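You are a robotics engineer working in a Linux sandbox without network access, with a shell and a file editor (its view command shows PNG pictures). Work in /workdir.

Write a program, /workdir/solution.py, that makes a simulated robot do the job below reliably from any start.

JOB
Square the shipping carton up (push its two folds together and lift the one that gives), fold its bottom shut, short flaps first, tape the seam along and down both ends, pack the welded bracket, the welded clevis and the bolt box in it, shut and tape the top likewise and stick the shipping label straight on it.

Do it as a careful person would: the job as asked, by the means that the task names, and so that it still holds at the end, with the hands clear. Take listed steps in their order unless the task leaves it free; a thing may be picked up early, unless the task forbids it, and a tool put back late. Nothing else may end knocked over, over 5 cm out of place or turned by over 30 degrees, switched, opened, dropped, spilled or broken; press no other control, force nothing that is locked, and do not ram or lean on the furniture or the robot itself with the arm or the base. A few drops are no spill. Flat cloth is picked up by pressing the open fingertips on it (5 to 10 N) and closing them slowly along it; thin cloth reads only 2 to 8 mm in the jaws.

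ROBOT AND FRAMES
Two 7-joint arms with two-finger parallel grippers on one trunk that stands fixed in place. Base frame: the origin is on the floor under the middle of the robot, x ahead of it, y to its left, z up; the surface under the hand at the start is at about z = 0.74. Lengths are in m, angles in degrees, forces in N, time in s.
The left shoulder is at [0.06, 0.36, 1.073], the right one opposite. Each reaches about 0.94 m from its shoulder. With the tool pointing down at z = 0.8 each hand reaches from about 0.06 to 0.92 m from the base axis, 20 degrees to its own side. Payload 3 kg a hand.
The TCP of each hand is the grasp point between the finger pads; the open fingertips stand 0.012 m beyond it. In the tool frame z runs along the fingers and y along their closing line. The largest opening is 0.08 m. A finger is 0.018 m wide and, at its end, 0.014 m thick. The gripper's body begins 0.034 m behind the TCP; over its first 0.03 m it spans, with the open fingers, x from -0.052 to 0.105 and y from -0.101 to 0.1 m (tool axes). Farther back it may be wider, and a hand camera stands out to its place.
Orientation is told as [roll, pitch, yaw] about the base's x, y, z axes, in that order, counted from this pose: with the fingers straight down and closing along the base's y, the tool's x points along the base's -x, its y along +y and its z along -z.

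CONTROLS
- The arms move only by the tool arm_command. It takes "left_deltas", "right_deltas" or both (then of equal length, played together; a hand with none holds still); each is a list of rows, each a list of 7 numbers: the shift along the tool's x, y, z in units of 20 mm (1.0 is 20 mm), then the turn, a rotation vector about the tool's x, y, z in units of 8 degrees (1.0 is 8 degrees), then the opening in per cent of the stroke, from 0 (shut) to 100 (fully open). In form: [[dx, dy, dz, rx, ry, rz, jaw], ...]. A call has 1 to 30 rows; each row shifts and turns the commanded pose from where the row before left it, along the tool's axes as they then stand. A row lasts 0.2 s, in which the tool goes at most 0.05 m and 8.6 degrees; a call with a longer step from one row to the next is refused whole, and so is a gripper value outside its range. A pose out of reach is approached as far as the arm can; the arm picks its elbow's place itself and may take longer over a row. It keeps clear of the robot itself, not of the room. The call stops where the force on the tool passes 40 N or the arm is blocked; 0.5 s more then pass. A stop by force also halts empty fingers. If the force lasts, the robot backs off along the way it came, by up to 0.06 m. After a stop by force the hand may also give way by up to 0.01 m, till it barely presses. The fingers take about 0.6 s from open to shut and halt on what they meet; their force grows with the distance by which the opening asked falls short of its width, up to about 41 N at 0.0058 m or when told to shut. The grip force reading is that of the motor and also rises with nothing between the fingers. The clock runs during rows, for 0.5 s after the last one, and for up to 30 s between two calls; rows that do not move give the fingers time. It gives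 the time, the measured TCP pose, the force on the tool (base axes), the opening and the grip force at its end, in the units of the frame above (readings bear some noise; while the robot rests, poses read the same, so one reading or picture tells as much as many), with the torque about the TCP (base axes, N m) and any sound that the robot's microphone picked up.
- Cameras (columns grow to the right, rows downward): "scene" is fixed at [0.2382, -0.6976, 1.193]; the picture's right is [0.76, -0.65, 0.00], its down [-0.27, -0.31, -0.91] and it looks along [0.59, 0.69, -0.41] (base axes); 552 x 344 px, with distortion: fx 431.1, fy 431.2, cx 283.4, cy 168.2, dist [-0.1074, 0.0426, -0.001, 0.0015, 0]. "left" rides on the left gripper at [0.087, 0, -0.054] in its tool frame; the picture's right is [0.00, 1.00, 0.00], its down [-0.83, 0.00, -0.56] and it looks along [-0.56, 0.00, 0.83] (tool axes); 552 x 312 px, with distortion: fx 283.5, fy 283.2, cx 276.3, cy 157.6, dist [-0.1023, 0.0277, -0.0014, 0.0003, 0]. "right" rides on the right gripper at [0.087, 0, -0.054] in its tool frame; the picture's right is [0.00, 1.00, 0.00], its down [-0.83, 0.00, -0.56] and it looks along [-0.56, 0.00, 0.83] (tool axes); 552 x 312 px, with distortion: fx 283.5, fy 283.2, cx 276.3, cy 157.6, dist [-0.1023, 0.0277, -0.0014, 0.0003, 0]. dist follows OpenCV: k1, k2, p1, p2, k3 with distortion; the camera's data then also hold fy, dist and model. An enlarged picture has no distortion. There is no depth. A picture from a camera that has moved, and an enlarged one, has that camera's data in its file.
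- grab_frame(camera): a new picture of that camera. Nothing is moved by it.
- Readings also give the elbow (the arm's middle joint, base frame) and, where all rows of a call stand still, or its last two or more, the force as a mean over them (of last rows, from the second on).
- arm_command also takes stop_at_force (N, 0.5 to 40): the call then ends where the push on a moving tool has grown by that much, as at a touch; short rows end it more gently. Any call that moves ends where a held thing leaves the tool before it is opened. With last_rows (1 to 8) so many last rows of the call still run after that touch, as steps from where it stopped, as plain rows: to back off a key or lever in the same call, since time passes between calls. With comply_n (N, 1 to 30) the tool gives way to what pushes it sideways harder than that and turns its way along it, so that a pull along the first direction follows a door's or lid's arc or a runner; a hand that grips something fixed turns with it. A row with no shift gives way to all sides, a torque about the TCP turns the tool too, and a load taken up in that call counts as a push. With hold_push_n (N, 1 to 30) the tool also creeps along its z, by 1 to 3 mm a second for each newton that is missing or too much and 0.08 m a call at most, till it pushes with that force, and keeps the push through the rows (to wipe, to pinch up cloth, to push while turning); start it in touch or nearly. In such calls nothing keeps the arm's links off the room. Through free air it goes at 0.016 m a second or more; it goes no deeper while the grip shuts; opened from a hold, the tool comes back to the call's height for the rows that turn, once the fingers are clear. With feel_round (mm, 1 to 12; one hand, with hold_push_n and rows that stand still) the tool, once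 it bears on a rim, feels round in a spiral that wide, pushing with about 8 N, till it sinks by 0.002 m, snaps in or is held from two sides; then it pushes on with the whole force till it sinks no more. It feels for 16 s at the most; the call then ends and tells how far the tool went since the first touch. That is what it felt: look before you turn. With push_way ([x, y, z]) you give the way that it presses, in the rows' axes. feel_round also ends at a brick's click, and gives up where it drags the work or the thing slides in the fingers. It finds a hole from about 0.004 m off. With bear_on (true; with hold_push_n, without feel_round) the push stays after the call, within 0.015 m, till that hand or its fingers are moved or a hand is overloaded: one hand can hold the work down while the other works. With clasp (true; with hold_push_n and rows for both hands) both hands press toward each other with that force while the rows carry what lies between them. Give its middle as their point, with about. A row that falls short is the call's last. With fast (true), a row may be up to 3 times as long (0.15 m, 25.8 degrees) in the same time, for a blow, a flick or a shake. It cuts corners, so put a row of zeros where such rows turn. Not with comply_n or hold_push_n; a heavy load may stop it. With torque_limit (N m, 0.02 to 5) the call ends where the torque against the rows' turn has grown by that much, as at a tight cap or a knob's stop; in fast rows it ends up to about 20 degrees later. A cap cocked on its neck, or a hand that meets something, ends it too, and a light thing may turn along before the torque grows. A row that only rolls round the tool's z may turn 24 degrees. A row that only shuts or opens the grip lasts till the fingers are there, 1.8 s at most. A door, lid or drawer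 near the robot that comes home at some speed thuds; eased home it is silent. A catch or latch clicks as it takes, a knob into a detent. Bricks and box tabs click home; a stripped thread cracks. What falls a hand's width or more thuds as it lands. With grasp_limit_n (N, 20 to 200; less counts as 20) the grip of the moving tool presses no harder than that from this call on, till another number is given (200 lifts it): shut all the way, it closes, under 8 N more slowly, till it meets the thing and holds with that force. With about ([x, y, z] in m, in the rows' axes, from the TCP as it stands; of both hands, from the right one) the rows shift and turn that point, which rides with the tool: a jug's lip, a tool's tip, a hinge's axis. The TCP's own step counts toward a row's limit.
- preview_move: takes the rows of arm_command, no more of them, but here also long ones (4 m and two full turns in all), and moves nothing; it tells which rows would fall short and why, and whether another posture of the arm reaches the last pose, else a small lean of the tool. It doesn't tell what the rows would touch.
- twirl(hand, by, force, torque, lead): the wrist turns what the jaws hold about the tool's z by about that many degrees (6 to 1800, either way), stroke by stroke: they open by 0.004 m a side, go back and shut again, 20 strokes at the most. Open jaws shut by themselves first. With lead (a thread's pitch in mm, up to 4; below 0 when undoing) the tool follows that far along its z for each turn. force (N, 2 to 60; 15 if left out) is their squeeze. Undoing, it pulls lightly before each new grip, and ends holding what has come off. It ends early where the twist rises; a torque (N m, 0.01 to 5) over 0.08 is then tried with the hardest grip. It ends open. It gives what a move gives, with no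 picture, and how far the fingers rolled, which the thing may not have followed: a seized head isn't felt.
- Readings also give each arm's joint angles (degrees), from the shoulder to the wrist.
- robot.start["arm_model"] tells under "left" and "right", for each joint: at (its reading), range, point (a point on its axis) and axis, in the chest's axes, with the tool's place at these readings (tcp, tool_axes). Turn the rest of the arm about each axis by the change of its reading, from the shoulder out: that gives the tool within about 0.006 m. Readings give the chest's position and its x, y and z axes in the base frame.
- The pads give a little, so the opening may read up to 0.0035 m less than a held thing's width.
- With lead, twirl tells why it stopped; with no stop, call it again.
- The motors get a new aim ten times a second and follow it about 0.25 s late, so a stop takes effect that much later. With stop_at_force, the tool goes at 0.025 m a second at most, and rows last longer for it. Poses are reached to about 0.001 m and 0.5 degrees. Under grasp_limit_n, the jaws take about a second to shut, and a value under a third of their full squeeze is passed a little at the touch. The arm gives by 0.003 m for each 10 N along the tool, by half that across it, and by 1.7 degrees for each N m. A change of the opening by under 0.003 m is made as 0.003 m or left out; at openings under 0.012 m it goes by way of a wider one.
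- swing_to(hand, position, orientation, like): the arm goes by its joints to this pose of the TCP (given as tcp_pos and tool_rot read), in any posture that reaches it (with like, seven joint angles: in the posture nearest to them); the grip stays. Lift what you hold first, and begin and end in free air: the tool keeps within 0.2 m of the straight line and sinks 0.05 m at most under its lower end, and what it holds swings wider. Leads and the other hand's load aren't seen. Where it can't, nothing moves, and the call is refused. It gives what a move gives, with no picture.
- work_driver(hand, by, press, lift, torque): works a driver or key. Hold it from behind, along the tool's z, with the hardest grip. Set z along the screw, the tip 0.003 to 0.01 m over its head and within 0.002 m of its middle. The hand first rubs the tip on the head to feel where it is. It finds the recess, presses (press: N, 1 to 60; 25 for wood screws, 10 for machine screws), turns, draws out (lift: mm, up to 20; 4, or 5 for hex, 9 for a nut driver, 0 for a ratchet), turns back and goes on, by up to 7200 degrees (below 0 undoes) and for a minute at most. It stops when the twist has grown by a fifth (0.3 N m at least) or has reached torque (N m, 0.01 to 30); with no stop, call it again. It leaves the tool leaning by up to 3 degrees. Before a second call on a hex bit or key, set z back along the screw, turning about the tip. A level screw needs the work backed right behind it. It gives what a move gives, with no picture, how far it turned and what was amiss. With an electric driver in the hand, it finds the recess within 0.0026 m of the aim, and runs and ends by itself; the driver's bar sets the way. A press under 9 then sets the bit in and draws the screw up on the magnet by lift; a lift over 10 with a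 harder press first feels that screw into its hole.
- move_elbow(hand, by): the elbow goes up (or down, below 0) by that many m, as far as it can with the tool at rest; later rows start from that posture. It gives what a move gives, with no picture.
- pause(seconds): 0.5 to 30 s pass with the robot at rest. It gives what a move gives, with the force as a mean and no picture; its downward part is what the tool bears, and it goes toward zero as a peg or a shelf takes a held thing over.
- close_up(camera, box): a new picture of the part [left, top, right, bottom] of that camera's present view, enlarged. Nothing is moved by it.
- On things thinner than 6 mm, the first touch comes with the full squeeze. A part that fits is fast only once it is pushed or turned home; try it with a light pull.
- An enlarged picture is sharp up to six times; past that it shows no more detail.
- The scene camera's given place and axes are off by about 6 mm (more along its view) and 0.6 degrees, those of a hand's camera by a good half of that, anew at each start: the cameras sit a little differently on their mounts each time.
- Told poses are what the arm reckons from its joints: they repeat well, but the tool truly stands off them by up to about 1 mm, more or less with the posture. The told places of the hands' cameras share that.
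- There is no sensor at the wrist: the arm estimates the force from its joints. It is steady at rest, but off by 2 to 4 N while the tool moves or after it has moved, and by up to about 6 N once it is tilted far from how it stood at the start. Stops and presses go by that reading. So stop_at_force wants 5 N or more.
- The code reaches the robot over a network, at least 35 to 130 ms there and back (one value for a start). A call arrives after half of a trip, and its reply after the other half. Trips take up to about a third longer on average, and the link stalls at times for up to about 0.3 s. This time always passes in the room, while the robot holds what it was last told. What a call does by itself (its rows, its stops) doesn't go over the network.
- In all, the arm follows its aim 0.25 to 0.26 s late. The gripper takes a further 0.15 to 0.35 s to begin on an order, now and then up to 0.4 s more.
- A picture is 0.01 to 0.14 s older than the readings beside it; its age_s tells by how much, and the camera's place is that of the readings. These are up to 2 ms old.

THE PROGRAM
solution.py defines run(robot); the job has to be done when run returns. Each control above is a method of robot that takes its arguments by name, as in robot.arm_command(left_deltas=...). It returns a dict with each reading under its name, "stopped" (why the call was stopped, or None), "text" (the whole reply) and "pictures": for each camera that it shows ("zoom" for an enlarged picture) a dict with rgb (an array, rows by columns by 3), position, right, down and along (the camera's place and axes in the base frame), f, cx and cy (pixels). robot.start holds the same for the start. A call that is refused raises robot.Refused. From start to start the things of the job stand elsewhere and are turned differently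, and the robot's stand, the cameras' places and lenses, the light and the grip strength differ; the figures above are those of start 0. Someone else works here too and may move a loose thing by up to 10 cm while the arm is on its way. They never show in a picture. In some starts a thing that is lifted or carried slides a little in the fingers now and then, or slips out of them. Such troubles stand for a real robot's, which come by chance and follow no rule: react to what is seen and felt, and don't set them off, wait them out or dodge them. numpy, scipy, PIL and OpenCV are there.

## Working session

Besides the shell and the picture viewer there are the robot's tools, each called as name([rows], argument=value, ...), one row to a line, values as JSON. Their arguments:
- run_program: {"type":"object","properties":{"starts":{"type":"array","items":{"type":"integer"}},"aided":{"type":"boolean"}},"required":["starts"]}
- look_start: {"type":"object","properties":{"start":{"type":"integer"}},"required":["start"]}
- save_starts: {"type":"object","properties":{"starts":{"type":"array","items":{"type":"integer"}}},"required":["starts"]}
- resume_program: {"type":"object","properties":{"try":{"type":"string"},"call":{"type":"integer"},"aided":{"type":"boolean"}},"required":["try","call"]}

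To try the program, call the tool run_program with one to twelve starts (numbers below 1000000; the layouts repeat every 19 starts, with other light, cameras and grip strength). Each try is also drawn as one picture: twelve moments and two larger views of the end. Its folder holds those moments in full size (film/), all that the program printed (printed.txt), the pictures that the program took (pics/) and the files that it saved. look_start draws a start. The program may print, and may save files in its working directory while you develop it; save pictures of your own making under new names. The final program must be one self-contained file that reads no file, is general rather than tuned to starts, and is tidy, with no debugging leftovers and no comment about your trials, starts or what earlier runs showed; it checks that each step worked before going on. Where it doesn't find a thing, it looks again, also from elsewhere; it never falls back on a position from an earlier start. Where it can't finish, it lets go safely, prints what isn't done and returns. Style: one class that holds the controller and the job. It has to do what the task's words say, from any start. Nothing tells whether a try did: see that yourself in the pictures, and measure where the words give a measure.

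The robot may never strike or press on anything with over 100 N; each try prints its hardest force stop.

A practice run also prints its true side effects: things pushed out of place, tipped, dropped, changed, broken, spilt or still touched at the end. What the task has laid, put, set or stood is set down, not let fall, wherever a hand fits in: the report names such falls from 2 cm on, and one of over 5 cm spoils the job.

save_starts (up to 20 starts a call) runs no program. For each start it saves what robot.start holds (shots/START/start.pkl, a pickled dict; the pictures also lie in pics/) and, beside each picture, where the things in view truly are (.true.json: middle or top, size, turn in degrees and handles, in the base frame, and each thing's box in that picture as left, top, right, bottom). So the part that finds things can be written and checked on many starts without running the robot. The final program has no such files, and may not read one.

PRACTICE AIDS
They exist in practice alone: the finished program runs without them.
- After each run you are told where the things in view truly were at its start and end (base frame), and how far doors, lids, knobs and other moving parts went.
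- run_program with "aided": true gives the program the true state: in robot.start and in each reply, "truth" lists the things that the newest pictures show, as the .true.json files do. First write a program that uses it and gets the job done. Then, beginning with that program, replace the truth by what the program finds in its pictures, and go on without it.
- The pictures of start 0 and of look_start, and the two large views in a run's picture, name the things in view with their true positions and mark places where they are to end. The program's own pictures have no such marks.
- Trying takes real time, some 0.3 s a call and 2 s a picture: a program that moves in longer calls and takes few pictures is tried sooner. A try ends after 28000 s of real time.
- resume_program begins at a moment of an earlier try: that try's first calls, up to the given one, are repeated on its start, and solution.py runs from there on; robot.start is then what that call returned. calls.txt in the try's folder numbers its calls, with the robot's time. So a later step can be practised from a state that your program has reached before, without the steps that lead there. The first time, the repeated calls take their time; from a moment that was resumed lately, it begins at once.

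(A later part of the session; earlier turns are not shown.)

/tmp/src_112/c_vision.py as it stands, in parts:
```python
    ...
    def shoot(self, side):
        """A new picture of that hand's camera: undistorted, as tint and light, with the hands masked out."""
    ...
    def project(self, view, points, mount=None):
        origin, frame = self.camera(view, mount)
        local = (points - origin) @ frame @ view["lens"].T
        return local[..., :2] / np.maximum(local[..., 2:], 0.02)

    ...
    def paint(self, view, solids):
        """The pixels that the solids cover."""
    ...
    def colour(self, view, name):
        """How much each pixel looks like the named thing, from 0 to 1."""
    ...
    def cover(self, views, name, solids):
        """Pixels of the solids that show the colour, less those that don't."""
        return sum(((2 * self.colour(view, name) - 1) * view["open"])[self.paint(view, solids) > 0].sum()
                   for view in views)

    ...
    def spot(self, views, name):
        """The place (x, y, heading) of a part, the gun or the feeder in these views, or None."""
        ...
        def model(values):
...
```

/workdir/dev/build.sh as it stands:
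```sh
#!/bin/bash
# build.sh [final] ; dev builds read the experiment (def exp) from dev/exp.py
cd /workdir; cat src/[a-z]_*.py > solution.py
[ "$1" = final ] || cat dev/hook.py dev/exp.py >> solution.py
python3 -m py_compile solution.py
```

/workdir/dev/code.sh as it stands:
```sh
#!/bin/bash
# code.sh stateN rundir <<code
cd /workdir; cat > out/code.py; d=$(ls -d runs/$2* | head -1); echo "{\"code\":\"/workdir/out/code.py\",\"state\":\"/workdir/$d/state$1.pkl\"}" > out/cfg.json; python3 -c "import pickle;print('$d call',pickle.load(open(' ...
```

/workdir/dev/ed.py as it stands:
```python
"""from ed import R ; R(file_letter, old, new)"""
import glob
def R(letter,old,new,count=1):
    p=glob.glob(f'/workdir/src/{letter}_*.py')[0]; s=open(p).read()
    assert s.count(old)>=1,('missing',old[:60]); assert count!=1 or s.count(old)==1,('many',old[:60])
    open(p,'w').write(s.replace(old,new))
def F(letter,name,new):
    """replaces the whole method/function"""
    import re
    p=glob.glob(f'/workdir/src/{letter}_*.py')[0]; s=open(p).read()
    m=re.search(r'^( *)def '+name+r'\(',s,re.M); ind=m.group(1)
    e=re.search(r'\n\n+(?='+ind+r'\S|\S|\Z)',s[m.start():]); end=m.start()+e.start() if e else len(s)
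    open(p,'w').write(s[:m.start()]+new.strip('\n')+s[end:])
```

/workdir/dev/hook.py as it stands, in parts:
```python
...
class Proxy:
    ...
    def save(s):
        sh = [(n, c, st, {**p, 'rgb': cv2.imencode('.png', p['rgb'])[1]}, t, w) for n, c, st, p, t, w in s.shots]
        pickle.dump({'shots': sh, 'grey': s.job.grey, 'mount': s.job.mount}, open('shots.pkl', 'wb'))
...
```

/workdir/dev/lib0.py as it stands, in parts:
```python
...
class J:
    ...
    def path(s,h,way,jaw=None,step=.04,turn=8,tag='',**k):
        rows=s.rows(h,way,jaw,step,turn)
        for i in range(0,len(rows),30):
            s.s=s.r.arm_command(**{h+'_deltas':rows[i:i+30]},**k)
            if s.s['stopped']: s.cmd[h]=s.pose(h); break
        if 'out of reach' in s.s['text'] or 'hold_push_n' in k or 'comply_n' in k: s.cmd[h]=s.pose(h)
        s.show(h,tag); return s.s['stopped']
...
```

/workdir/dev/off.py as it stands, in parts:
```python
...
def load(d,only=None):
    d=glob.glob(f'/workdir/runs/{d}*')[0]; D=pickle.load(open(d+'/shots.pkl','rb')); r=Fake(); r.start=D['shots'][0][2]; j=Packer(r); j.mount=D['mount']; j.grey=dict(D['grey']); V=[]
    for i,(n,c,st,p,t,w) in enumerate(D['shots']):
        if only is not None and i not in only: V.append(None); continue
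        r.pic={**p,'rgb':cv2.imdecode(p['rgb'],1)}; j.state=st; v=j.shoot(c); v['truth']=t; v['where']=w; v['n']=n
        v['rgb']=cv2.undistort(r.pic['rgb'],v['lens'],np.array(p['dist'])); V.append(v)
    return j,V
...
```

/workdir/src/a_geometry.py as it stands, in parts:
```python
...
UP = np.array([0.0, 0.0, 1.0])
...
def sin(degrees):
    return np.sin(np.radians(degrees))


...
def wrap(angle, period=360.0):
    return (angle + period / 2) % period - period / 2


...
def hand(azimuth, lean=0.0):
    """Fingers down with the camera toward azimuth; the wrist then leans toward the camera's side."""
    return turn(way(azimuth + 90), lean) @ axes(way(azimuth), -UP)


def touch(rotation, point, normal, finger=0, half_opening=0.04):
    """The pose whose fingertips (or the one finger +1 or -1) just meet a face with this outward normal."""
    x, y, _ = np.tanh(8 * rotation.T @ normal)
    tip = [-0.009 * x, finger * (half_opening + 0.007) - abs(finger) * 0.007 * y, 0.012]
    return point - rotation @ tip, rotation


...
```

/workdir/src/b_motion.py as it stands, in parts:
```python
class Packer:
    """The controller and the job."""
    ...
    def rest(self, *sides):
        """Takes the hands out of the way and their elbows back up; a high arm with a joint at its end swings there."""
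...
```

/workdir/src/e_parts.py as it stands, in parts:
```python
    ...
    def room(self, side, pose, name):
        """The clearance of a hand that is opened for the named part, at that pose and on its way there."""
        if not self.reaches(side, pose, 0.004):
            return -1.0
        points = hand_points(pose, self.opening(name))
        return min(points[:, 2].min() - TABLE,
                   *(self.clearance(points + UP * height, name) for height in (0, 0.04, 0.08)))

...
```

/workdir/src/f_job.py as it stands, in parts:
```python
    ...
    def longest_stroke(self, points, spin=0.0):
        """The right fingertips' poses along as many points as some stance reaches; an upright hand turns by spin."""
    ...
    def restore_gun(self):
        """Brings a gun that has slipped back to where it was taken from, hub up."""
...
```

```bash
cd /workdir; grep -E "spot gun|_gun|LET|Error|set_down|grip" runs/114_start309/log.txt | cut -c1-150 | head -70
```

```text
  >> spot gun [  0.8033  -0.4575 158.3894] match 0.28 truth ([0.799, -0.471, 0.789], 161.0, 90)
#138 329 tip_gun/travel R 788,-398,881 F-0,0,-1 w0.0g31 q10,46,-17,80,15,56,-101
#139 331 mend/tip_gun R 788,-397,857 F0,1,1 w0.0g32 q10,48,-16,80,15,54,-101 !! stopped in row 1 (right hand): the force on the tool changed by as muc
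#140 333 mend/tip_gun R 753,-486,843 F-1,2,-1 w0.0g31 q3,45,-16,89,15,49,-109
#141 334 mend/tip_gun R 753,-486,923 F-2,1,-1 w0.0g31 q5,38,-19,88,14,56,-108
  >> spot gun [   0.7991   -0.4903 -148.6819] match 0.42 truth ([0.804, -0.505, 0.789], -147.0, 90)
  >> spot gun [   0.7965   -0.4948 -149.0297] match 0.30 truth ([0.804, -0.505, 0.789], -147.0, 90)
#146 347 tip_gun/travel R 739,-471,880 F-0,2,-2 w0.0g31 q14,41,-28,93,22,52,-42
#147 350 mend/tip_gun R 740,-471,829 F0,2,0 w0.0g32 q12,46,-25,93,24,47,-43 !! stopped in row 2 (right hand): the force on the tool changed by as much
#148 353 mend/tip_gun R 787,-552,843 F0,2,-1 w0.0g31 q1,55,-24,71,24,58,-46
#149 354 mend/tip_gun R 788,-552,923 F-1,2,-1 w0.0g31 q2,49,-25,71,21,64,-45
  >> spot gun [   0.8318   -0.5559 -126.8956] match 0.47 truth ([0.839, -0.558, 0.789], -127.0, 90)
#152 361 drag_gun/travel R 820,-590,882 F0,1,-0 w40.0 q-7,50,-15,78,43,40,-66
#153 362 mend/drag_gun R 820,-590,861 F-0,0,0 w40.0 q-7,52,-16,77,46,39,-68 !! stopped in row 1 (right hand): the force on the tool changed by as much
#154 364 drag_gun/press R 820,-590,860 F-1,1,4 w40.0 q-7,52,-16,77,46,39,-68
#155 364 drag_gun/press R 820,-590,860 F-2,1,6 w40.2 q-7,52,-16,77,46,39,-68
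#156 365 drag_gun/press R 820,-590,860 F-2,1,7 w40.2 q-7,52,-16,77,46,39,-68
#157 370 mend/drag_gun R 758,-665,855 F-1,0,0 w40.0 q-14,48,-14,85,47,38,-77
#158 371 mend/drag_gun R 758,-665,914 F1,0,-0 w40.0 q-13,42,-16,87,43,42,-74
  >> spot gun [   0.7421   -0.4887 -143.4326] match 0.92 truth None
  >> spot gun [   0.7412   -0.4888 -143.7859] match 0.87 truth ([0.741, -0.488, 0.769], -144.0, 0)
#163 381 drag_gun/travel R 718,-517,880 F-1,0,-1 w40.0 q7,38,-23,97,18,49,-44
#164 385 mend/drag_gun R 718,-518,806 F1,2,-0 w40.0 q4,45,-20,96,20,43,-46 !! stopped in row 2 (right hand): the force on the tool changed by as much 
#165 386 drag_gun/press R 718,-518,806 F-1,1,5 w40.2 q4,45,-20,96,21,43,-46
#166 387 drag_gun/press R 718,-518,806 F-3,2,9 w40.2 q4,45,-20,96,21,43,-46
#167 391 mend/drag_gun R 755,-667,806 F-3,5,8 w40.2 q-12,60,-19,67,20,56,-52
#168 392 mend/drag_gun R 754,-667,860 F0,2,-2 w40.0 q-11,54,-19,69,18,60,-52
  >> spot gun [   0.7774   -0.6345 -142.8877] match 0.94 truth ([0.777, -0.634, 0.769], -144.0, 0)
#171 399 drag_gun/travel R 753,-666,880 F0,2,2 w40.0 q-6,54,-27,69,24,62,-5
#172 403 mend/drag_gun R 753,-664,806 F-1,2,0 w40.0 q-7,61,-26,68,27,57,-6 !! stopped in row 2 (right hand): the force on the tool changed by as much 
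#173 404 drag_gun/press R 753,-664,806 F-2,2,5 w40.0 q-7,61,-26,68,27,57,-6
#174 405 drag_gun/press R 753,-664,806 F-3,3,8 w40.0 q-7,61,-26,68,27,57,-6
#175 410 mend/drag_gun R 755,-668,806 F-5,2,7 w40.0 q-19,59,-8,67,8,55,-98
#176 411 mend/drag_gun R 756,-668,861 F-2,1,-1 w40.0 q-18,53,-8,68,8,59,-97
  >> spot gun [  0.7374  -0.6171 -69.4682] match 0.99 truth ([0.737, -0.616, 0.769], -69.0, 0)
  >> spot gun [  0.7381  -0.6169 -69.2054] match 0.98 truth ([0.737, -0.616, 0.769], -69.0, 0)
#181 422 grip_handle/travel R 708,-584,830 F0,1,0 w79.9 q11,44,-30,104,10,26,51
#182 425 take_gun/grip_handle R 707,-584,770 F-2,0,2 w79.9 q9,51,-27,102,12,22,51
#183 426 grip_handle/grip R 707,-584,769 F0,-0,-1 w21.9g41 q9,51,-27,102,12,22,51
#184 427 carry_gun_home/take_gun R 708,-584,798 F0,1,-7 w21.9g41 q10,47,-29,103,11,25,51
#185 431 carry_gun_home/travel R 722,-741,798 F1,1,-5 w21.9g42 q-51,59,25,76,-4,40,-68
#186 432 carry_gun_home/set_down R 723,-740,781 F0,1,-4 w21.9g41 q-50,61,24,75,-5,40,-69
#187 433 carry_gun_home/set_down R 723,-741,769 F-0,1,2 w21.9g41 q-50,63,24,74,-5,40,-69
#188 435 set_down/grip R 723,-741,770 F-1,-0,2 w47.8 q-50,63,24,74,-5,40,-69
#189 436 carry_gun_home/set_down R 722,-740,867 F-0,1,-2 w47.8 q-52,52,26,78,-3,46,-67
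  >> spot gun [ 0.7499 -0.7026 32.9078] match 1.00 truth ([0.749, -0.703, 0.769], 33.0, 0)
```

```bash
cd /workdir/dev; python3 - <<'EOF'
from ed import *
F('f','longest_stroke','''    def longest_stroke(self, points, stances, spin=0.0):
        """The right fingertips' poses along as many points as some stance reaches; an upright hand turns by spin."""
        def stroke(azimuth, lean):
            poses = [touch(hand(azimuth + spin * share * (lean == 0), lean), point, UP)
                     for point, share in zip(points, np.linspace(-0.5, 0.5, len(points)))]
            return list(takewhile(lambda pose: self.room("right", pose, "gun") > -0.005, poses))

        return max((stroke(*stance) for stance in stances), key=len)
''')
R('f','''((-0.06, 0.02), (-0.02, 0.056), (0.035, 0.062))]
        poses = self.longest_stroke(path)
''','''((-0.06, 0.033), (-0.02, 0.06), (0.035, 0.064))]
        poses = self.longest_stroke(path, [(heading + 180, lean) for lean in (0, -20, 20, -35)])
''')
R('f','''        poses = self.longest_stroke([start + (goal - start) * [share ** 2, share, 0] + bow * sin(180 * share)
                                     for share in np.linspace(0, 1, 9)], spin)
''','''        path = [start + (goal - start) * [t ** 2, t, 0] + bow * sin(180 * t) for t in np.linspace(0, 1, 9)]
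        stances = (200, 0), (270, 0), (200, 25), (240, 25), (270, 25), (375, -55), (350, -55)
        poses = self.longest_stroke(path, stances, spin)
''')
EOF
cd ..; dev/code.sh 3 113_start309 <<'EOF'
j.jaw={'left':70,'right':100}
j.gun_home=j.places['gun'].copy(); j.places['gun']=np.array([0.8033,-0.4578,158.6]); j.places['carton']=np.array([0.6613,-0.267,-10.6,87.8])
j.restore_gun()
EOF
```

```text
runs/113_start309 call 135
```

resume_program(try="113_start309", call=174, aided=true)

```text
start 309: the program ran to its end; ended at 408 s after 50 calls; force stops 0; side effects: none; picture: runs/115_start309/film.png
truly, at the start (base frame, m): shipping carton middle [0.713, -0.323, 0.742], turned -73.0 degrees; welded bracket middle [0.687, -0.113, 0.759], turned -3.0 degrees; shipping carton inside top [0.67, -0.336, 0.818], turned -73.0 degrees; welded clevis middle [0.78, 0.083, 0.759], turned 149.0 degrees; bolt box middle [0.718, -0.015, 0.756], turned 123.0 degrees; shipping label middle [0.852, -0.087, 0.815], turned -106.0 degrees; shipping carton front bottom flap middle [0.628, -0.349, 0.742], turned to 0.0 degrees (shut 90.0, open 0.0); shipping carton left bottom flap middle [0.621, -0.314, 0.748], turned to 0.0 degrees (shut 90.0, open 0.0); shipping carton back bottom flap middle [0.672, -0.492, 0.751], turned to 0.0 degrees (shut 90.0, open 0.0); shipping carton right bottom flap middle [0.686, -0.525, 0.744], turned to -0.0 degrees (shut 90.0, open 0.0); shipping carton left wall middle [0.702, -0.289, 0.748], turned to 2.0 degrees (shut 90.0, open 0.0); shipping carton back wall middle [0.757, -0.466, 0.751], turned to 178.0 degrees (shut 90.0, open 0.0); shipping carton right wall middle [0.767, -0.5, 0.744], turned to 2.0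 degrees (shut 90.0, open 0.0); shipping carton left top flap middle [0.784, -0.264, 0.748], turned to 0.0 degrees (shut 90.0, open 0.0); shipping carton front top flap middle [0.798, -0.297, 0.742], turned to 0.0 degrees (shut 90.0, open 0.0); shipping carton back top flap middle [0.841, -0.44, 0.751], turned to 0.0 degrees (shut 90.0, open 0.0)
truly, at the end (base frame, m): shipping carton middle [0.644, -0.341, 0.866], turned -10.0 degrees; welded bracket middle [0.579, 0.131, 0.759], turned 20.0 degrees; shipping carton inside top [0.657, -0.265, 0.911], turned -10.0 degrees; welded clevis middle [0.78, 0.083, 0.759], turned 149.0 degrees; bolt box middle [0.577, 0.25, 0.756], turned -160.0 degrees; shipping label middle [0.852, -0.087, 0.815], turned -106.0 degrees; shipping carton front bottom flap middle [0.649, -0.311, 0.94], turned to 52.8 degrees (shut 90.0, open 0.0); shipping carton right bottom flap middle [0.733, -0.278, 0.914], turned to 88.7 degrees (shut 90.0, open 0.0); shipping carton left bottom flap middle [0.588, -0.254, 0.914], turned to 88.7 degrees (shut 90.0, open 0.0); shipping carton back bottom flap middle [0.672, -0.221, 0.94], turned to 52.7 degrees (shut 90.0, open 0.0); shipping carton right wall middle [0.77, -0.286, 0.866], turned to 87.7 degrees (shut 90.0, open 0.0); shipping carton left wall middle [0.55, -0.245, 0.866], turned to 87.7 degrees (shut 90.0, open 0.0); red tape gun middle [0.782, -0.522, 0.767], turned 168.0 degrees; shipping carton front top flap middle [0.644, -0.341, 0.778], turned to 0.2 degrees (shut 90.0, open 0.0); shipping carton back wall middle [0.677, -0.191, 0.866], turned to 92.3 degrees (shut 90.0, open 0.0); shipping carton right top flap middle [0.77, -0.286, 0.782], turned to -0.0 degrees (shut 90.0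, open 0.0)
truly, parts that move: shipping carton front bottom flap turns from 90 (shut) to 0 (open) degrees: 0 at the start, 0 to 52.8 on the way, 52.8 at the end; shipping carton left bottom flap turns from 90 (shut) to 0 (open) degrees: 0 at the start, 0 to 88.7 on the way, 88.7 at the end; shipping carton back bottom flap turns from 90 (shut) to 0 (open) degrees: 0 at the start, 0 to 52.7 on the way, 52.7 at the end; shipping carton right bottom flap turns from 90 (shut) to 0 (open) degrees: -0 at the start, -0 to 88.7 on the way, 88.7 at the end; shipping carton left wall turns from 90 (shut) to 0 (open) degrees: 2 at the start, 2 to 87.7 on the way, 87.7 at the end; shipping carton back wall turns from 90 (shut) to 0 (open) degrees: 178 at the start, 92.3 to 178 on the way, 92.3 at the end; shipping carton right wall turns from 90 (shut) to 0 (open) degrees: 2 at the start, 2 to 87.7 on the way, 87.7 at the end; shipping carton left top flap turns from 90 (shut) to 0 (open) degrees: 0 at the start, 0 to 0 on the way, 0 at the end
RuntimeError: the gun can't be made out
```

```bash
cd /workdir; grep -E "spot gun|_gun|LET|Error|set_down|grip" runs/115_start309/log.txt | grep -v press | cut -c1-130 | head -40
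```

```text
  >> spot gun [  0.8037  -0.4581 158.6654] match 0.28 truth ([0.799, -0.471, 0.789], 161.0, 90)
#138 329 drag_gun/travel R 766,-454,881 F-0,1,0 w40.0 q7,43,-18,86,15,54,-106
#139 331 mend/drag_gun R 766,-454,858 F-1,1,2 w40.0 q6,45,-17,86,16,52,-106 !! stopped in row 1 (right hand): the force on the too
#142 338 mend/drag_gun R 755,-667,854 F0,1,0 w40.0 q-12,55,-18,68,17,59,-121
#143 339 mend/drag_gun R 755,-667,914 F-1,0,-1 w40.0 q-12,50,-18,68,15,64,-121
  >> spot gun None match 0.38 truth ([0.782, -0.522, 0.767], 168.0, 176)
  >> spot gun None match 0.31 truth ([0.782, -0.522, 0.767], 168.0, 176)
  >> spot gun None match 0.12 truth ([0.782, -0.522, 0.767], 168.0, 176)
  >> spot gun None match 0.12 truth None
  >> spot gun [  0.789   -0.5022 166.5213] match 0.19 truth ([0.782, -0.522, 0.767], 168.0, 176)
  >> spot gun None match 0.22 truth ([0.782, -0.522, 0.767], 168.0, 176)
  >> spot gun None match 0.30 truth ([0.782, -0.522, 0.767], 168.0, 176)
  >> spot gun None match 0.15 truth ([0.782, -0.522, 0.767], 168.0, 176)
  >> spot gun None match 0.12 truth None
  >> spot gun [  0.7893  -0.5019 166.5614] match 0.21 truth ([0.782, -0.522, 0.767], 168.0, 176)
  >> spot gun None match 0.21 truth ([0.782, -0.522, 0.767], 168.0, 176)
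  >> spot gun None match 0.18 truth ([0.782, -0.522, 0.767], 168.0, 176)
  >> spot gun None match 0.12 truth ([0.782, -0.522, 0.767], 168.0, 176)
  >> spot gun None match 0.12 truth None
  >> spot gun [  0.7893  -0.5019 166.6093] match 0.22 truth ([0.782, -0.522, 0.767], 168.0, 176)
  File "solution.py", line 1257, in restore_gun
    raise RuntimeError(f"the {name} can't be made out")
RuntimeError: the gun can't be made out
```

```bash
cd /workdir; grep -n "pic" runs/115_start309/log.txt | head -8; cat dev/shots.py | head -20; python3 dev/shots.py 115_start309 144 160 0.9 3
```

```text
2:#137 pic0 right
11:#145 pic1 right
14:#147 pic2 left
15:#148 pic3 right
18:#150 pic4 left
19:#151 pic5 right
22:#153 pic6 left
23:#154 pic7 right
"""shots.py run first last [scale cols] : the pictures taken between two calls"""
import sys,pickle,glob,cv2,numpy as np
from PIL import Image
d=glob.glob(f'/workdir/runs/{sys.argv[1]}*')[0]; a,b=int(sys.argv[2]),int(sys.argv[3]); S=float(sys.argv[4]) if len(sys.argv)>4 else .8; C=int(sys.argv[5]) if len(sys.argv)>5 else 3
ims=[]
for n,c,st,p,t,w in pickle.load(open(d+'/shots.pkl','rb'))['shots']:
    if a<=n<=b:
        im=cv2.resize(cv2.imdecode(p['rgb'],1),None,fx=S,fy=S,interpolation=cv2.INTER_AREA if S<1 else cv2.INTER_CUBIC); cv2.putText(im,f'{n} {c} {w[-2]}',(3,12),0,.45,(255,0,255)); ims.append(im)
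ims+=[ims[0]*0]*(-len(ims)%C)
Image.fromarray(np.vstack([np.hstack(ims[i:i+C]) for i in range(0,len(ims),C)])).save('/workdir/out/s.png')
```

View /workdir/out/s.png

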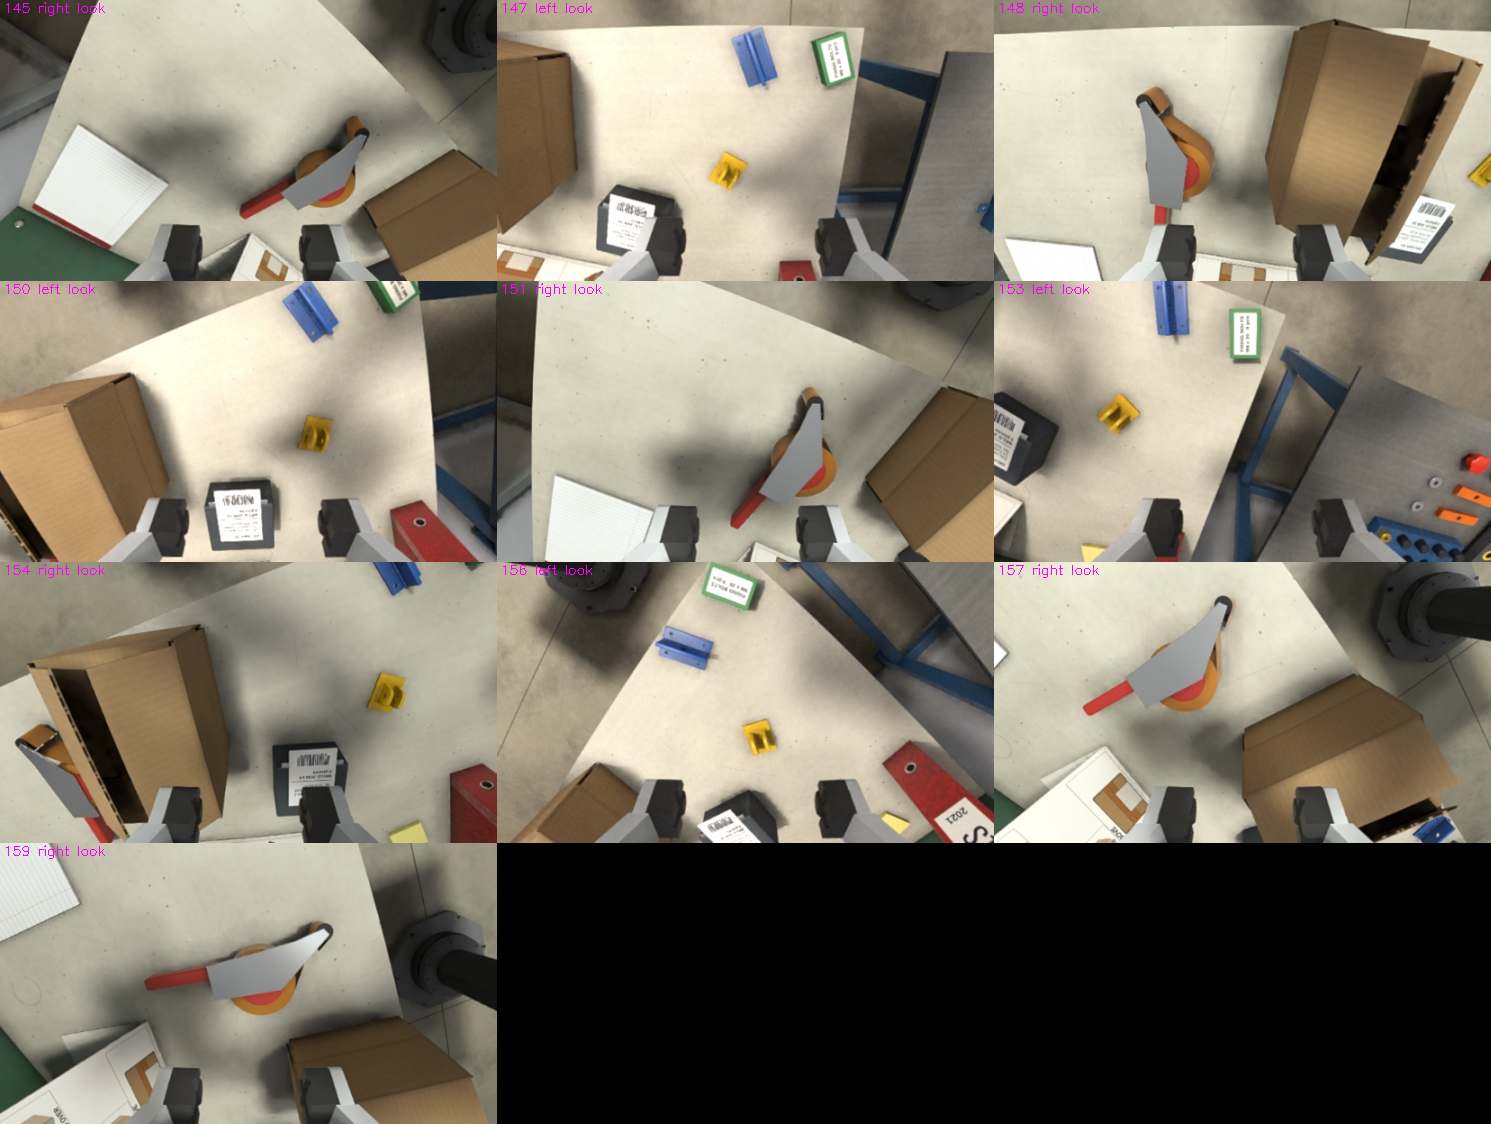

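```bash
cd /workdir; sed -n 1,163p src/c_vision.py
```

```text
    # ------------------------------------------------------------------ seeing

    def shoot(self, side):
        """A new picture of that hand's camera: undistorted, as tint and light, with the hands masked out."""
        picture = self.robot.grab_frame(camera=side)["pictures"][side]
        lens = np.array([[picture["f"], 0, picture["cx"]],
                         [0, picture.get("fy", picture["f"]), picture["cy"]], [0, 0, 1]])
        rgb = cv2.undistort(np.asarray(picture["rgb"], np.float32), lens, np.array(picture.get("dist", [0.0] * 5)))
        rgb = cv2.GaussianBlur(rgb, (0, 0), 0.8) + 4
        light = rgb[..., 1]
        tint = np.log(rgb[..., ::2] / light[..., None])
        if side not in self.grey:
            table = (light > np.median(light)) & (np.abs(tint - [0.03, -0.07]).max(axis=2) < 0.16)
            self.grey[side] = np.median(tint[table], axis=0), np.median(light[table])
        view = {"side": side, "lens": lens, "origin": np.array(picture["position"]),
                "axes": np.column_stack([picture["right"], picture["down"], picture["along"]]),
                "tint": tint - self.grey[side][0], "light": light / self.grey[side][1]}
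        hands = []
        for each in SIGN:
            position, rotation = self.pose(each)
            solids = hand_shape(self.state[each + "_width"])[:2 if each == side else None]
            hands += [solid @ rotation.T + position for solid in solids]
        view["open"] = cv2.dilate(self.paint(view, hands), np.ones((13, 13))) == 0
        return view

    def camera(self, view, mount=None):
        """The true place and axes of a view's camera; mount is its shift and turn on the hand."""
        mount = self.mount[view["side"]] if mount is None else mount
        return view["origin"] + view["axes"] @ mount[:3], view["axes"] @ Rotation.from_rotvec(mount[3:]).as_matrix()

    def project(self, view, points, mount=None):
        origin, frame = self.camera(view, mount)
        local = (points - origin) @ frame @ view["lens"].T
        return local[..., :2] / np.maximum(local[..., 2:], 0.02)

    def ground(self, view, pixel, height):
        """The point at that height which shows in this pixel."""
        origin, frame = self.camera(view)
        ray = frame @ np.linalg.solve(view["lens"], [pixel[0], pixel[1], 1.0])
        return origin + ray * (height - origin[2]) / min(ray[2], -1e-3)

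    def paint(self, view, solids):
        """The pixels that the solids cover."""
        canvas = np.zeros(view["light"].shape, np.uint8)
        origin, frame = self.camera(view)
        for solid in solids:
            if ((solid - origin) @ frame[:, 2]).min() > 0.005:
                hull = cv2.convexHull((self.project(view, solid) * 8).astype(np.int32))
                cv2.fillConvexPoly(canvas, hull, 1, shift=3)
        return canvas

    def sample(self, view, image, points):
        """The image's values at these points of the room; nan where they are out of sight."""
        pixels = self.project(view, points).astype(np.float32).reshape(-1, points.shape[-2], 2)
        image = np.where(view["open"], image, np.nan).astype(np.float32)
        return cv2.remap(image, pixels, None, cv2.INTER_LINEAR, borderValue=np.nan).reshape(points.shape[:-1])

    def colour(self, view, name):
        """How much each pixel looks like the named thing, from 0 to 1."""
        if name not in view:
            tint, light = view["tint"], view["light"]
            if name == "feeder":
                share = (0.9 - light) / 0.5 * (np.abs(cv2.blur(tint, (3, 3)) - [-0.08, 0.19]).max(axis=2) < 0.14)
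            elif name == "label":
                share = cv2.morphologyEx((light - 0.3) / 0.6 * (tint[..., 1] > -0.1), cv2.MORPH_CLOSE, np.ones((5, 5)))
            else:
                r, b = TINTS[name]
                size = np.hypot(r, b)
                along, aside = tint @ [r / size, b / size], tint @ [b / size, -r / size]
                share = along / size * (np.abs(aside) < 0.08 + 0.25 * along)
            share = np.clip(share, 0, 1).astype(np.float32)
            if name not in ("card", "tape", "label"):
                inside = np.zeros(share.shape, np.uint8)
                for outline in self.blobs(share * view["open"]):
                    cv2.fillPoly(inside, [cv2.convexHull(outline) if name in ("bolt box", "feeder") else outline], 1)
                share = np.maximum(share, cv2.erode(inside, np.ones((5, 5))))
            view[name] = share
        return view[name]

    @staticmethod
    def blobs(share):
        outlines = cv2.findContours((share > 0.5).astype(np.uint8), cv2.RETR_EXTERNAL, cv2.CHAIN_APPROX_SIMPLE)[0]
        return sorted((o for o in outlines if cv2.contourArea(o) > 80), key=cv2.contourArea, reverse=True)

    def cover(self, views, name, solids):
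        """Pixels of the solids that show the colour, less those that don't."""
        return sum(((2 * self.colour(view, name) - 1) * view["open"])[self.paint(view, solids) > 0].sum()
                   for view in views)

    @staticmethod
    def silhouette(pixels, sizes):
        """Points along the outer outline of projected solids, as weights on their corners, with outward normals."""
        hulls = []
        for start, size in zip(np.cumsum([0] + sizes), sizes):
            first = start + cv2.convexHull(pixels[start:start + size].astype(np.float32), returnPoints=False).ravel()
            second = np.roll(first, -1)
            step = pixels[second] - pixels[first]
            length = np.linalg.norm(step, axis=1) + 1e-9
            normal = step[:, ::-1] * [1, -1] / length[:, None]
            hulls.append((first, second, length, normal))
        first, second, length, normal = (np.concatenate(part) for part in zip(*hulls))
        counts = np.minimum(np.round(length / 4), 150).astype(int)
        edge = np.repeat(np.arange(len(first)), counts)
        share = (np.arange(len(edge)) - np.repeat(np.cumsum(counts) - counts, counts) + 0.5) / counts[edge]
        weights = np.zeros((len(edge), len(pixels)))
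        weights[np.arange(len(edge)), first[edge]] = 1 - share
        weights[np.arange(len(edge)), second[edge]] = share
        beyond = weights @ pixels + 0.4 * normal[edge]
        outer = np.ones(len(edge), bool)
        for corners, _, _, normals in hulls:
            outer &= (beyond @ normals.T - (pixels[corners] * normals).sum(axis=1)).max(axis=1) > 0
        return weights[outer], normal[edge][outer]

    def edges(self, view, name, points, normals, reach):
        """For each outline point: is it in sight, how far out the colour ends, and how clear that edge is."""
        offsets = np.arange(-reach - 3, reach + 4)
        grid = (points[:, None] + normals[:, None] * offsets[:, None]).astype(np.float32)
        profile = cv2.remap(self.colour(view, name), grid, None, cv2.INTER_LINEAR)
        free = cv2.remap(view["open"].astype(np.float32), grid, None, cv2.INTER_NEAREST)
        windows = np.lib.stride_tricks.sliding_window_view(profile, 7, axis=1)
        fall = windows @ [0.2, 0.4, 0.4, 0, -0.4, -0.4, -0.2] * free[:, :-6] * free[:, 6:]
        best = (fall * np.exp(-0.5 * (offsets[3:-3] / reach) ** 2)).argmax(axis=1)
        rows = np.arange(len(points))
        window = windows[rows, best]
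        high, low = window[:, :3].max(axis=1), window[:, 4:].min(axis=1)
        fine = np.clip((window[:, 1:6] - low[:, None]) / (high - low + 1e-3)[:, None], 0, 1).sum(axis=1) - 2.5
        return free[:, reach] * free[:, reach + 6] > 0, best - reach + fine, fall[rows, best]

    def fit(self, views, name, model, guess, spread, calibrate=False):
        """The model's values that lay its outline on the colour's edges, and the share of the outline that matches."""
        count = len(guess)
        if calibrate:
            guess, spread = [*guess, *np.zeros(12)], [*spread, *np.tile([0.004] * 3 + [0.006] * 3, 2)]
        guess, spread = np.array(guess, float), np.array(spread, float)
        values, match = guess.copy(), 0.0
        for reach in (20, 12, 8, 5, 3, 3):
            trials = values + np.vstack([0 * spread, np.diag(spread) * 0.01])
            shapes = [model(trial[:count]) for trial in trials]
            matrix, target, seen, hits = [np.eye(len(values))], [(guess - values) / spread], 0, 0
            for view in views:
                at = count + 6 * (view["side"] == "right")
                pixels = np.array([self.project(view, np.vstack(shape), trial[at:at + 6] if calibrate else None)
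                                   for shape, trial in zip(shapes, trials)])
                weights, normals = self.silhouette(pixels[0], [len(solid) for solid in shapes[0]])
                if not len(weights):
                    continue
                visible, miss, clear = self.edges(view, name, weights @ pixels[0], normals, reach)
                good = visible & (clear > 0.35)
                trust = 0.4 * good / np.sqrt(1 + (3 * miss / reach) ** 2)
                slopes = ((weights @ (pixels[1:] - pixels[0])) * normals).sum(axis=2).T / 0.01
                matrix.append(slopes * trust[:, None])
                target.append(miss * trust)
                seen, hits = seen + visible.sum(), hits + (good & (np.abs(miss) < 2)).sum()
            values = values + spread * np.linalg.lstsq(np.vstack(matrix), np.concatenate(target), rcond=None)[0]
            match = hits / max(seen, 25)
        return values, match

    def search(self, views, name, model, guesses, spread, keep=3):
        """Fits the few guesses that cover the colour best; gives the best fit."""
        guesses = sorted(guesses, key=lambda guess: -self.cover(views, name, model(guess)))[:keep]
        fits = [self.fit(views, name, model, guess, spread) for guess in guesses]
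        return max(fits, key=lambda found: found[1] * max(self.cover(views, name, model(found[0])), 1),
                   default=(None, 0.0))
```

```bash
cd /workdir; cat > dev/fallen.py <<'EOF'
import sys,pickle,glob,cv2,numpy as np,importlib.util,os
src=''.join(open(p).read() for p in sorted(glob.glob('/workdir/src/[a-z]_*.py'))); exec(src)
np.set_printoptions(precision=3,suppress=True,linewidth=200)
class Fake:
    def grab_frame(s,camera): return {'pictures':{camera:s.p}}
def cases():
    out=[]
    for f in sorted(glob.glob('/workdir/runs/*/shots.pkl')):
        D=pickle.load(open(f,'rb')); seen=[]
        for n,c,st,p,t,w in D['shots']:
            g=t.get('red tape gun')
            if c=='right' and g and abs(g.get('tilt') or 0)>30 and g['centre'][2]<0.84 and st['right_width']<0.081 and abs(st['right_width']-.022)>.0015:
                key=tuple(np.round([*g['centre'],*st['right_tcp_pos']],1))
                if key in seen: continue
                seen.append(key); out.append((f.split('/')[-2],n,st,p,g,D['grey'],D['mount']))
    return out
if not os.path.exists('/tmp/fallen.pkl'): pickle.dump(cases(),open('/tmp/fallen.pkl','wb'))
C=pickle.load(open('/tmp/fallen.pkl','rb'))
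def one(c):
    run,n,st,p,g,grey,mount=c
    r=Fake(); r.start=st; r.p={**p,'rgb':cv2.imdecode(p['rgb'],1)}; j=Packer(r); j.grey=grey; j.mount=mount; j.gun_home=np.zeros(3)
    v=j.shoot('right'); ms=[]; s=j.search
    def search(*a,**k): x=s(*a,**k); ms.append(round(x[1],2)); return x
    j.search=search
    pl=j.spot([v],'gun'); px=j.project(v,np.array([g['centre']]))[0]
    ok=pl is not None and np.hypot(*(pl[:2]-g['centre'][:2]))<.04 and abs(wrap(pl[2]-g['yaw']))<15 and j.tipped.get('gun')==('upturned' if g['tilt']>135 else 'on edge')
    return ok,pl is None,f"{run} {n} truth {g['centre']} {g['yaw']} {g['tilt']} px {px.round()} -> {pl} {j.tipped.get('gun')} {ms}"
if __name__=='__main__':
    from multiprocessing import Pool
    cv2.setNumThreads(1)
    R=Pool(8).map(one,C)
    for ok,none,s in R:
        if not ok or len(sys.argv)>1: print('ok ' if ok else 'NONE' if none else 'BAD',s)
    print(sum(r[0] for r in R),'ok',sum(r[1] for r in R),'none of',len(R))
EOF
time python3 dev/fallen.py | cut -c1-200 | tail -70
```

```text
NONE 086_start191 125 truth [0.693, -0.536, 0.767] -17.0 175 px [367.  63.] -> None None [np.float64(0.12), np.float64(0.97), np.float64(0.38), np.float64(0.28), np.float64(0.19), np.float64(0.0)]
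NONE 086_start191 190 truth [0.759, -0.327, 0.827] 168.0 90 px [402. 317.] -> None None [np.float64(0.03), np.float64(0.4), np.float64(0.21), np.float64(0.19), np.float64(0.11), np.float64(0.17)]
BAD 086_start191 201 truth [0.759, -0.327, 0.827] 168.0 90 px [551.  14.] -> [ 0.99  -0.054 39.751] on edge [np.float64(0.27), np.float64(0.54), np.float64(0.31), np.float64(0.17), np.float64(0.35), n
BAD 086_start191 203 truth [0.759, -0.327, 0.827] 168.0 90 px [343.   6.] -> [   0.762   -0.305 -172.727] on edge [np.float64(0.1), np.float64(0.15), np.float64(0.19), np.float64(0.4), np.float64(0.38
NONE 090_start191 191 truth [1.018, -0.539, 0.789] -167.0 90 px [265. 167.] -> None None [0.0, np.float64(0.28), np.float64(0.72), np.float64(0.66), np.float64(0.29), np.float64(0.38)]
NONE 113_start301 149 truth [0.693, -0.42, 0.827] 168.0 90 px [154. 218.] -> None None [0.0, 0.0, 0.0, 0.0, 0.0, 0.0]
NONE 113_start302 140 truth [0.917, -0.391, 0.792] 163.0 90 px [91. 13.] -> None None [np.float64(0.56), np.float64(0.62), np.float64(0.5), np.float64(0.61), np.float64(0.24), np.float64(0.29)]
BAD 113_start304 160 truth [0.861, -0.198, 0.792] 172.0 90 px [171. 142.] -> [ 0.824 -0.224 68.935] on edge [np.float64(0.31), np.float64(0.33), np.float64(0.44), np.float64(0.59), np.float64(0.33), n
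NONE 113_start309 162 truth [0.799, -0.471, 0.789] 161.0 90 px [190. -48.] -> None None [0.0, 0.0, 0.0, 0.0, 0.0, 0.0]
NONE 113_start309 168 truth [0.799, -0.471, 0.789] 161.0 90 px [497. -22.] -> None None [np.float64(0.2), np.float64(0.25), np.float64(0.22), np.float64(0.27), np.float64(0.06), np.float64(0.11)]
NONE 113_start316 213 truth [0.712, -0.413, 0.827] 167.0 90 px [169. 228.] -> None None [0.0, 0.0, 0.0, 0.0, 0.0, 0.0]
NONE 113_start316 353 truth [0.802, -0.434, 0.789] 163.0 90 px [436. -14.] -> None None [0.0, 0.0, 0.0, 0.0, 0.0, 0.0]
NONE 113_start317 162 truth [0.882, -0.274, 0.802] 170.0 90 px [ 262. -424.] -> None None [0.0, 0.0, 0.0, 0.0, 0.0, 0.0]
NONE 115_start309 145 truth [0.782, -0.522, 0.767] 168.0 176 px [340. 206.] -> None None [np.float64(0.12), np.float64(0.62), np.float64(0.28), np.float64(0.18), np.float64(0.26), np.float64(0.38)]
NONE 115_start309 148 truth [0.782, -0.522, 0.767] 168.0 176 px [200. 200.] -> None None [np.float64(0.28), np.float64(0.41), np.float64(0.23), np.float64(0.2), np.float64(0.22), np.float64(0.31)]
NONE 115_start309 151 truth [0.782, -0.522, 0.767] 168.0 176 px [321. 217.] -> None None [np.float64(0.15), np.float64(0.63), np.float64(0.21), np.float64(0.26), np.float64(0.29), np.float64(0.32)]
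NONE 115_start309 159 truth [0.782, -0.522, 0.767] 168.0 176 px [264. 149.] -> None None [np.float64(0.06), np.float64(0.69), np.float64(0.11), np.float64(0.09), np.float64(0.14), np.float64(0.22)]
68 ok 14 none of 85
real	1m5.551s
user	1m54.528s
sys	0m3.118s
```

```bash
cd /workdir; cat > /tmp/dbg.py <<'EOF'
exec(open('/workdir/dev/fallen.py').read().split("if __name__")[0])
ims=[]
for c in C:
    run,n,st,p,g,grey,mount=c
    if (run,n) not in [('115_start309',159),('115_start309',151),('086_start191',125),('090_start191',191)]: continue
    r=Fake(); r.start=st; r.p={**p,'rgb':cv2.imdecode(p['rgb'],1)}; j=Packer(r); j.grey=grey; j.mount=mount; j.gun_home=np.zeros(3)
    v=j.shoot('right'); s=j.search; got=[]
    def search(views,name,model,*a,**k): x=s(views,name,model,*a,**k); got.append((x,model)); return x
    j.search=search; j.spot([v],'gun')
    (val,m),model=max(got[1:],key=lambda x:x[0][1])
    print(run,n,val,m,[j.cover([v],nm,[so]) for nm,so in zip(('gun','gun or tape'),model(val))],[j.paint(v,[so]).sum() for so in model(val)])
    im=np.dstack([v['gun or tape']*255,j.colour(v,'gun')*255,j.paint(v,model(val))*255]).astype(np.uint8); ims.append(np.hstack([im,r.p['rgb']]))
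from PIL import Image; Image.fromarray(np.vstack(ims)).save('/workdir/out/s.png')
EOF
python3 /tmp/dbg.py
```

```text
086_start191 125 [  0.462  -0.418 163.882   2.795 180.   ] 0.9692307692307692 [np.float32(3044.6929), np.float32(0.0)] [np.uint64(3536), np.uint64(0)]
090_start191 191 [   0.981   -0.546 -165.85     5.777   90.   ] 0.7222222222222222 [np.float32(-207.61957), np.float32(838.3928)] [np.uint64(786), np.uint64(2101)]
115_start309 151 [  0.989  -0.619 -13.998   0.472 180.   ] 0.6326530612244898 [np.float32(436.86456), np.float32(-246.08347)] [np.uint64(1186), np.uint64(1566)]
115_start309 159 [  0.749  -0.501 166.424   2.352 180.   ] 0.6881720430107527 [np.float32(814.5254), np.float32(-14.658936)] [np.uint64(1433), np.uint64(2377)]
```

View /workdir/out/s.png

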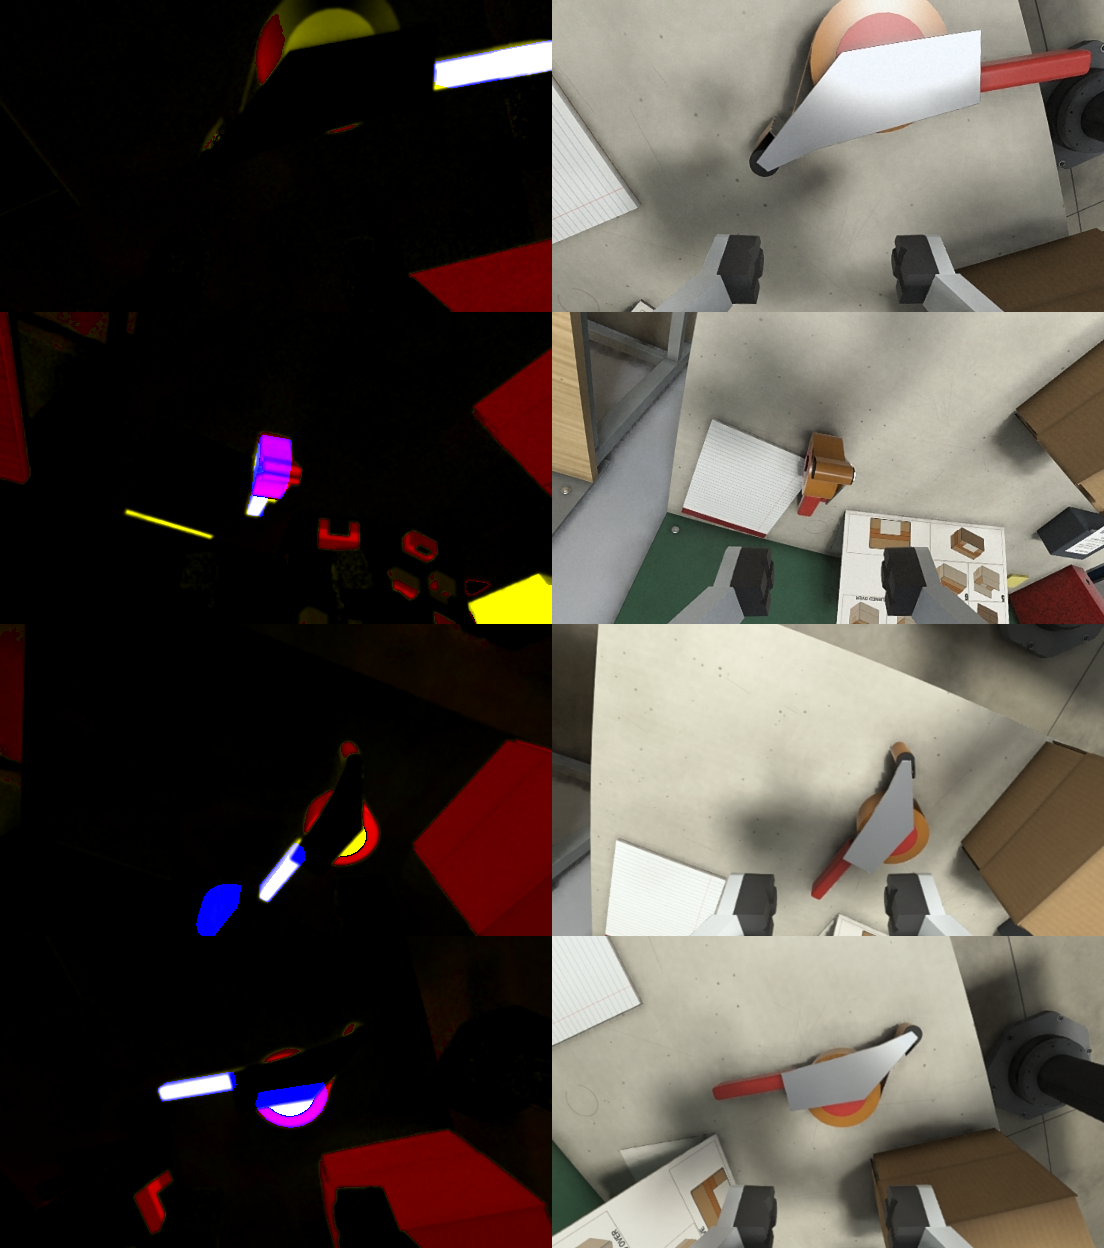

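```bash
cd /workdir/dev; python3 - <<'EOF'
from ed import *
R('c','''            if roll > 135:  # The side plate hides these ends.
                solids = [np.clip(solid, [-1, least_v, -1], [most_u, 1, 1])
                          for solid, least_v, most_u in zip(solids, (-1, 0.016), (-0.045, 1))]
''','''            if roll > 135:  # The side plate hides the rest.
                solids = [np.minimum(solids[0], [-0.052, 1, 1]), np.clip(solids[1], [-1, 0.022, 0], [1, 1, 0.012])]
''')
EOF
cd ..; sed -i 's/ms.append(round(x\[1\],2))/ms.append(round(float(x[1]),2))/' dev/fallen.py; python3 dev/fallen.py all | cut -c1-190 | grep -E " 17[0-9] px|ok [0-9]+ none|BAD|NONE"
```

```text
NONE 086_start191 125 truth [0.693, -0.536, 0.767] -17.0 175 px [367.  63.] -> None None [0.12, 0.97, 0.38, 0.28, 0.19, 0.0]
ok  086_start191 127 truth [0.693, -0.536, 0.767] -17.0 175 px [ 58. 193.] -> [  0.707  -0.557 -15.115] upturned [0.05, 0.74, 0.5, 0.49, 0.49, 0.18]
ok  086_start191 129 truth [0.693, -0.536, 0.767] -17.0 175 px [244. 125.] -> [  0.69   -0.554 -17.364] upturned [0.05, 0.65, 0.1, 0.16, 0.04, 0.07]
ok  086_start191 138 truth [0.815, -0.535, 0.767] -17.0 176 px [237. 127.] -> [  0.81   -0.553 -18.486] upturned [0.03, 0.66, 0.15, 0.13, 0.07, 0.08]
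NONE 086_start191 190 truth [0.759, -0.327, 0.827] 168.0 90 px [402. 317.] -> None None [0.03, 0.19, 0.21, 0.19, 0.11, 0.17]
BAD 086_start191 201 truth [0.759, -0.327, 0.827] 168.0 90 px [551.  14.] -> [ 0.99  -0.054 39.751] on edge [0.27, 0.52, 0.31, 0.17, 0.35, 0.17]
BAD 086_start191 203 truth [0.759, -0.327, 0.827] 168.0 90 px [343.   6.] -> [   0.762   -0.305 -172.727] on edge [0.1, 0.1, 0.19, 0.4, 0.38, 0.28]
ok  089_start191 140 truth [0.838, -0.592, 0.767] -163.0 176 px [199.  76.] -> [   0.833   -0.572 -164.179] upturned [0.12, 0.85, 0.19, 0.22, 0.41, 0.32]
ok  089_start191 146 truth [0.838, -0.592, 0.767] -163.0 176 px [264. 227.] -> [   0.834   -0.571 -164.173] upturned [0.12, 0.65, 0.4, 0.41, 0.4, 0.28]
ok  089_start191 152 truth [0.838, -0.592, 0.767] -163.0 176 px [120. 112.] -> [   0.837   -0.573 -163.742] upturned [0.16, 0.72, 0.25, 0.16, 0.15, 0.22]
NONE 090_start191 191 truth [1.018, -0.539, 0.789] -167.0 90 px [265. 167.] -> None None [0.0, 0.23, 0.72, 0.66, 0.29, 0.38]
NONE 113_start301 149 truth [0.693, -0.42, 0.827] 168.0 90 px [154. 218.] -> None None [0.0, 0.0, 0.0, 0.0, 0.0, 0.0]
NONE 113_start302 140 truth [0.917, -0.391, 0.792] 163.0 90 px [91. 13.] -> None None [0.56, 0.62, 0.5, 0.61, 0.24, 0.29]
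BAD 113_start304 160 truth [0.861, -0.198, 0.792] 172.0 90 px [171. 142.] -> [ 0.824 -0.224 68.935] on edge [0.31, 0.43, 0.44, 0.59, 0.33, 0.59]
NONE 113_start309 162 truth [0.799, -0.471, 0.789] 161.0 90 px [190. -48.] -> None None [0.0, 0.0, 0.0, 0.0, 0.0, 0.0]
NONE 113_start309 168 truth [0.799, -0.471, 0.789] 161.0 90 px [497. -22.] -> None None [0.2, 0.27, 0.22, 0.27, 0.06, 0.11]
NONE 113_start316 213 truth [0.712, -0.413, 0.827] 167.0 90 px [169. 228.] -> None None [0.0, 0.0, 0.0, 0.0, 0.0, 0.0]
NONE 113_start316 353 truth [0.802, -0.434, 0.789] 163.0 90 px [436. -14.] -> None None [0.0, 0.0, 0.0, 0.0, 0.0, 0.0]
NONE 113_start317 162 truth [0.882, -0.274, 0.802] 170.0 90 px [ 262. -424.] -> None None [0.0, 0.0, 0.0, 0.0, 0.0, 0.0]
ok  115_start309 145 truth [0.782, -0.522, 0.767] 168.0 176 px [340. 206.] -> [  0.788  -0.5   165.467] upturned [0.12, 0.75, 0.28, 0.18, 0.26, 0.38]
NONE 115_start309 148 truth [0.782, -0.522, 0.767] 168.0 176 px [200. 200.] -> None None [0.28, 0.5, 0.23, 0.2, 0.22, 0.31]
ok  115_start309 151 truth [0.782, -0.522, 0.767] 168.0 176 px [321. 217.] -> [  0.787  -0.501 166.342] upturned [0.15, 0.68, 0.21, 0.26, 0.29, 0.32]
ok  115_start309 159 truth [0.782, -0.522, 0.767] 168.0 176 px [264. 149.] -> [  0.788  -0.499 166.268] upturned [0.06, 0.93, 0.11, 0.09, 0.14, 0.22]
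71 ok 11 none of 85
```

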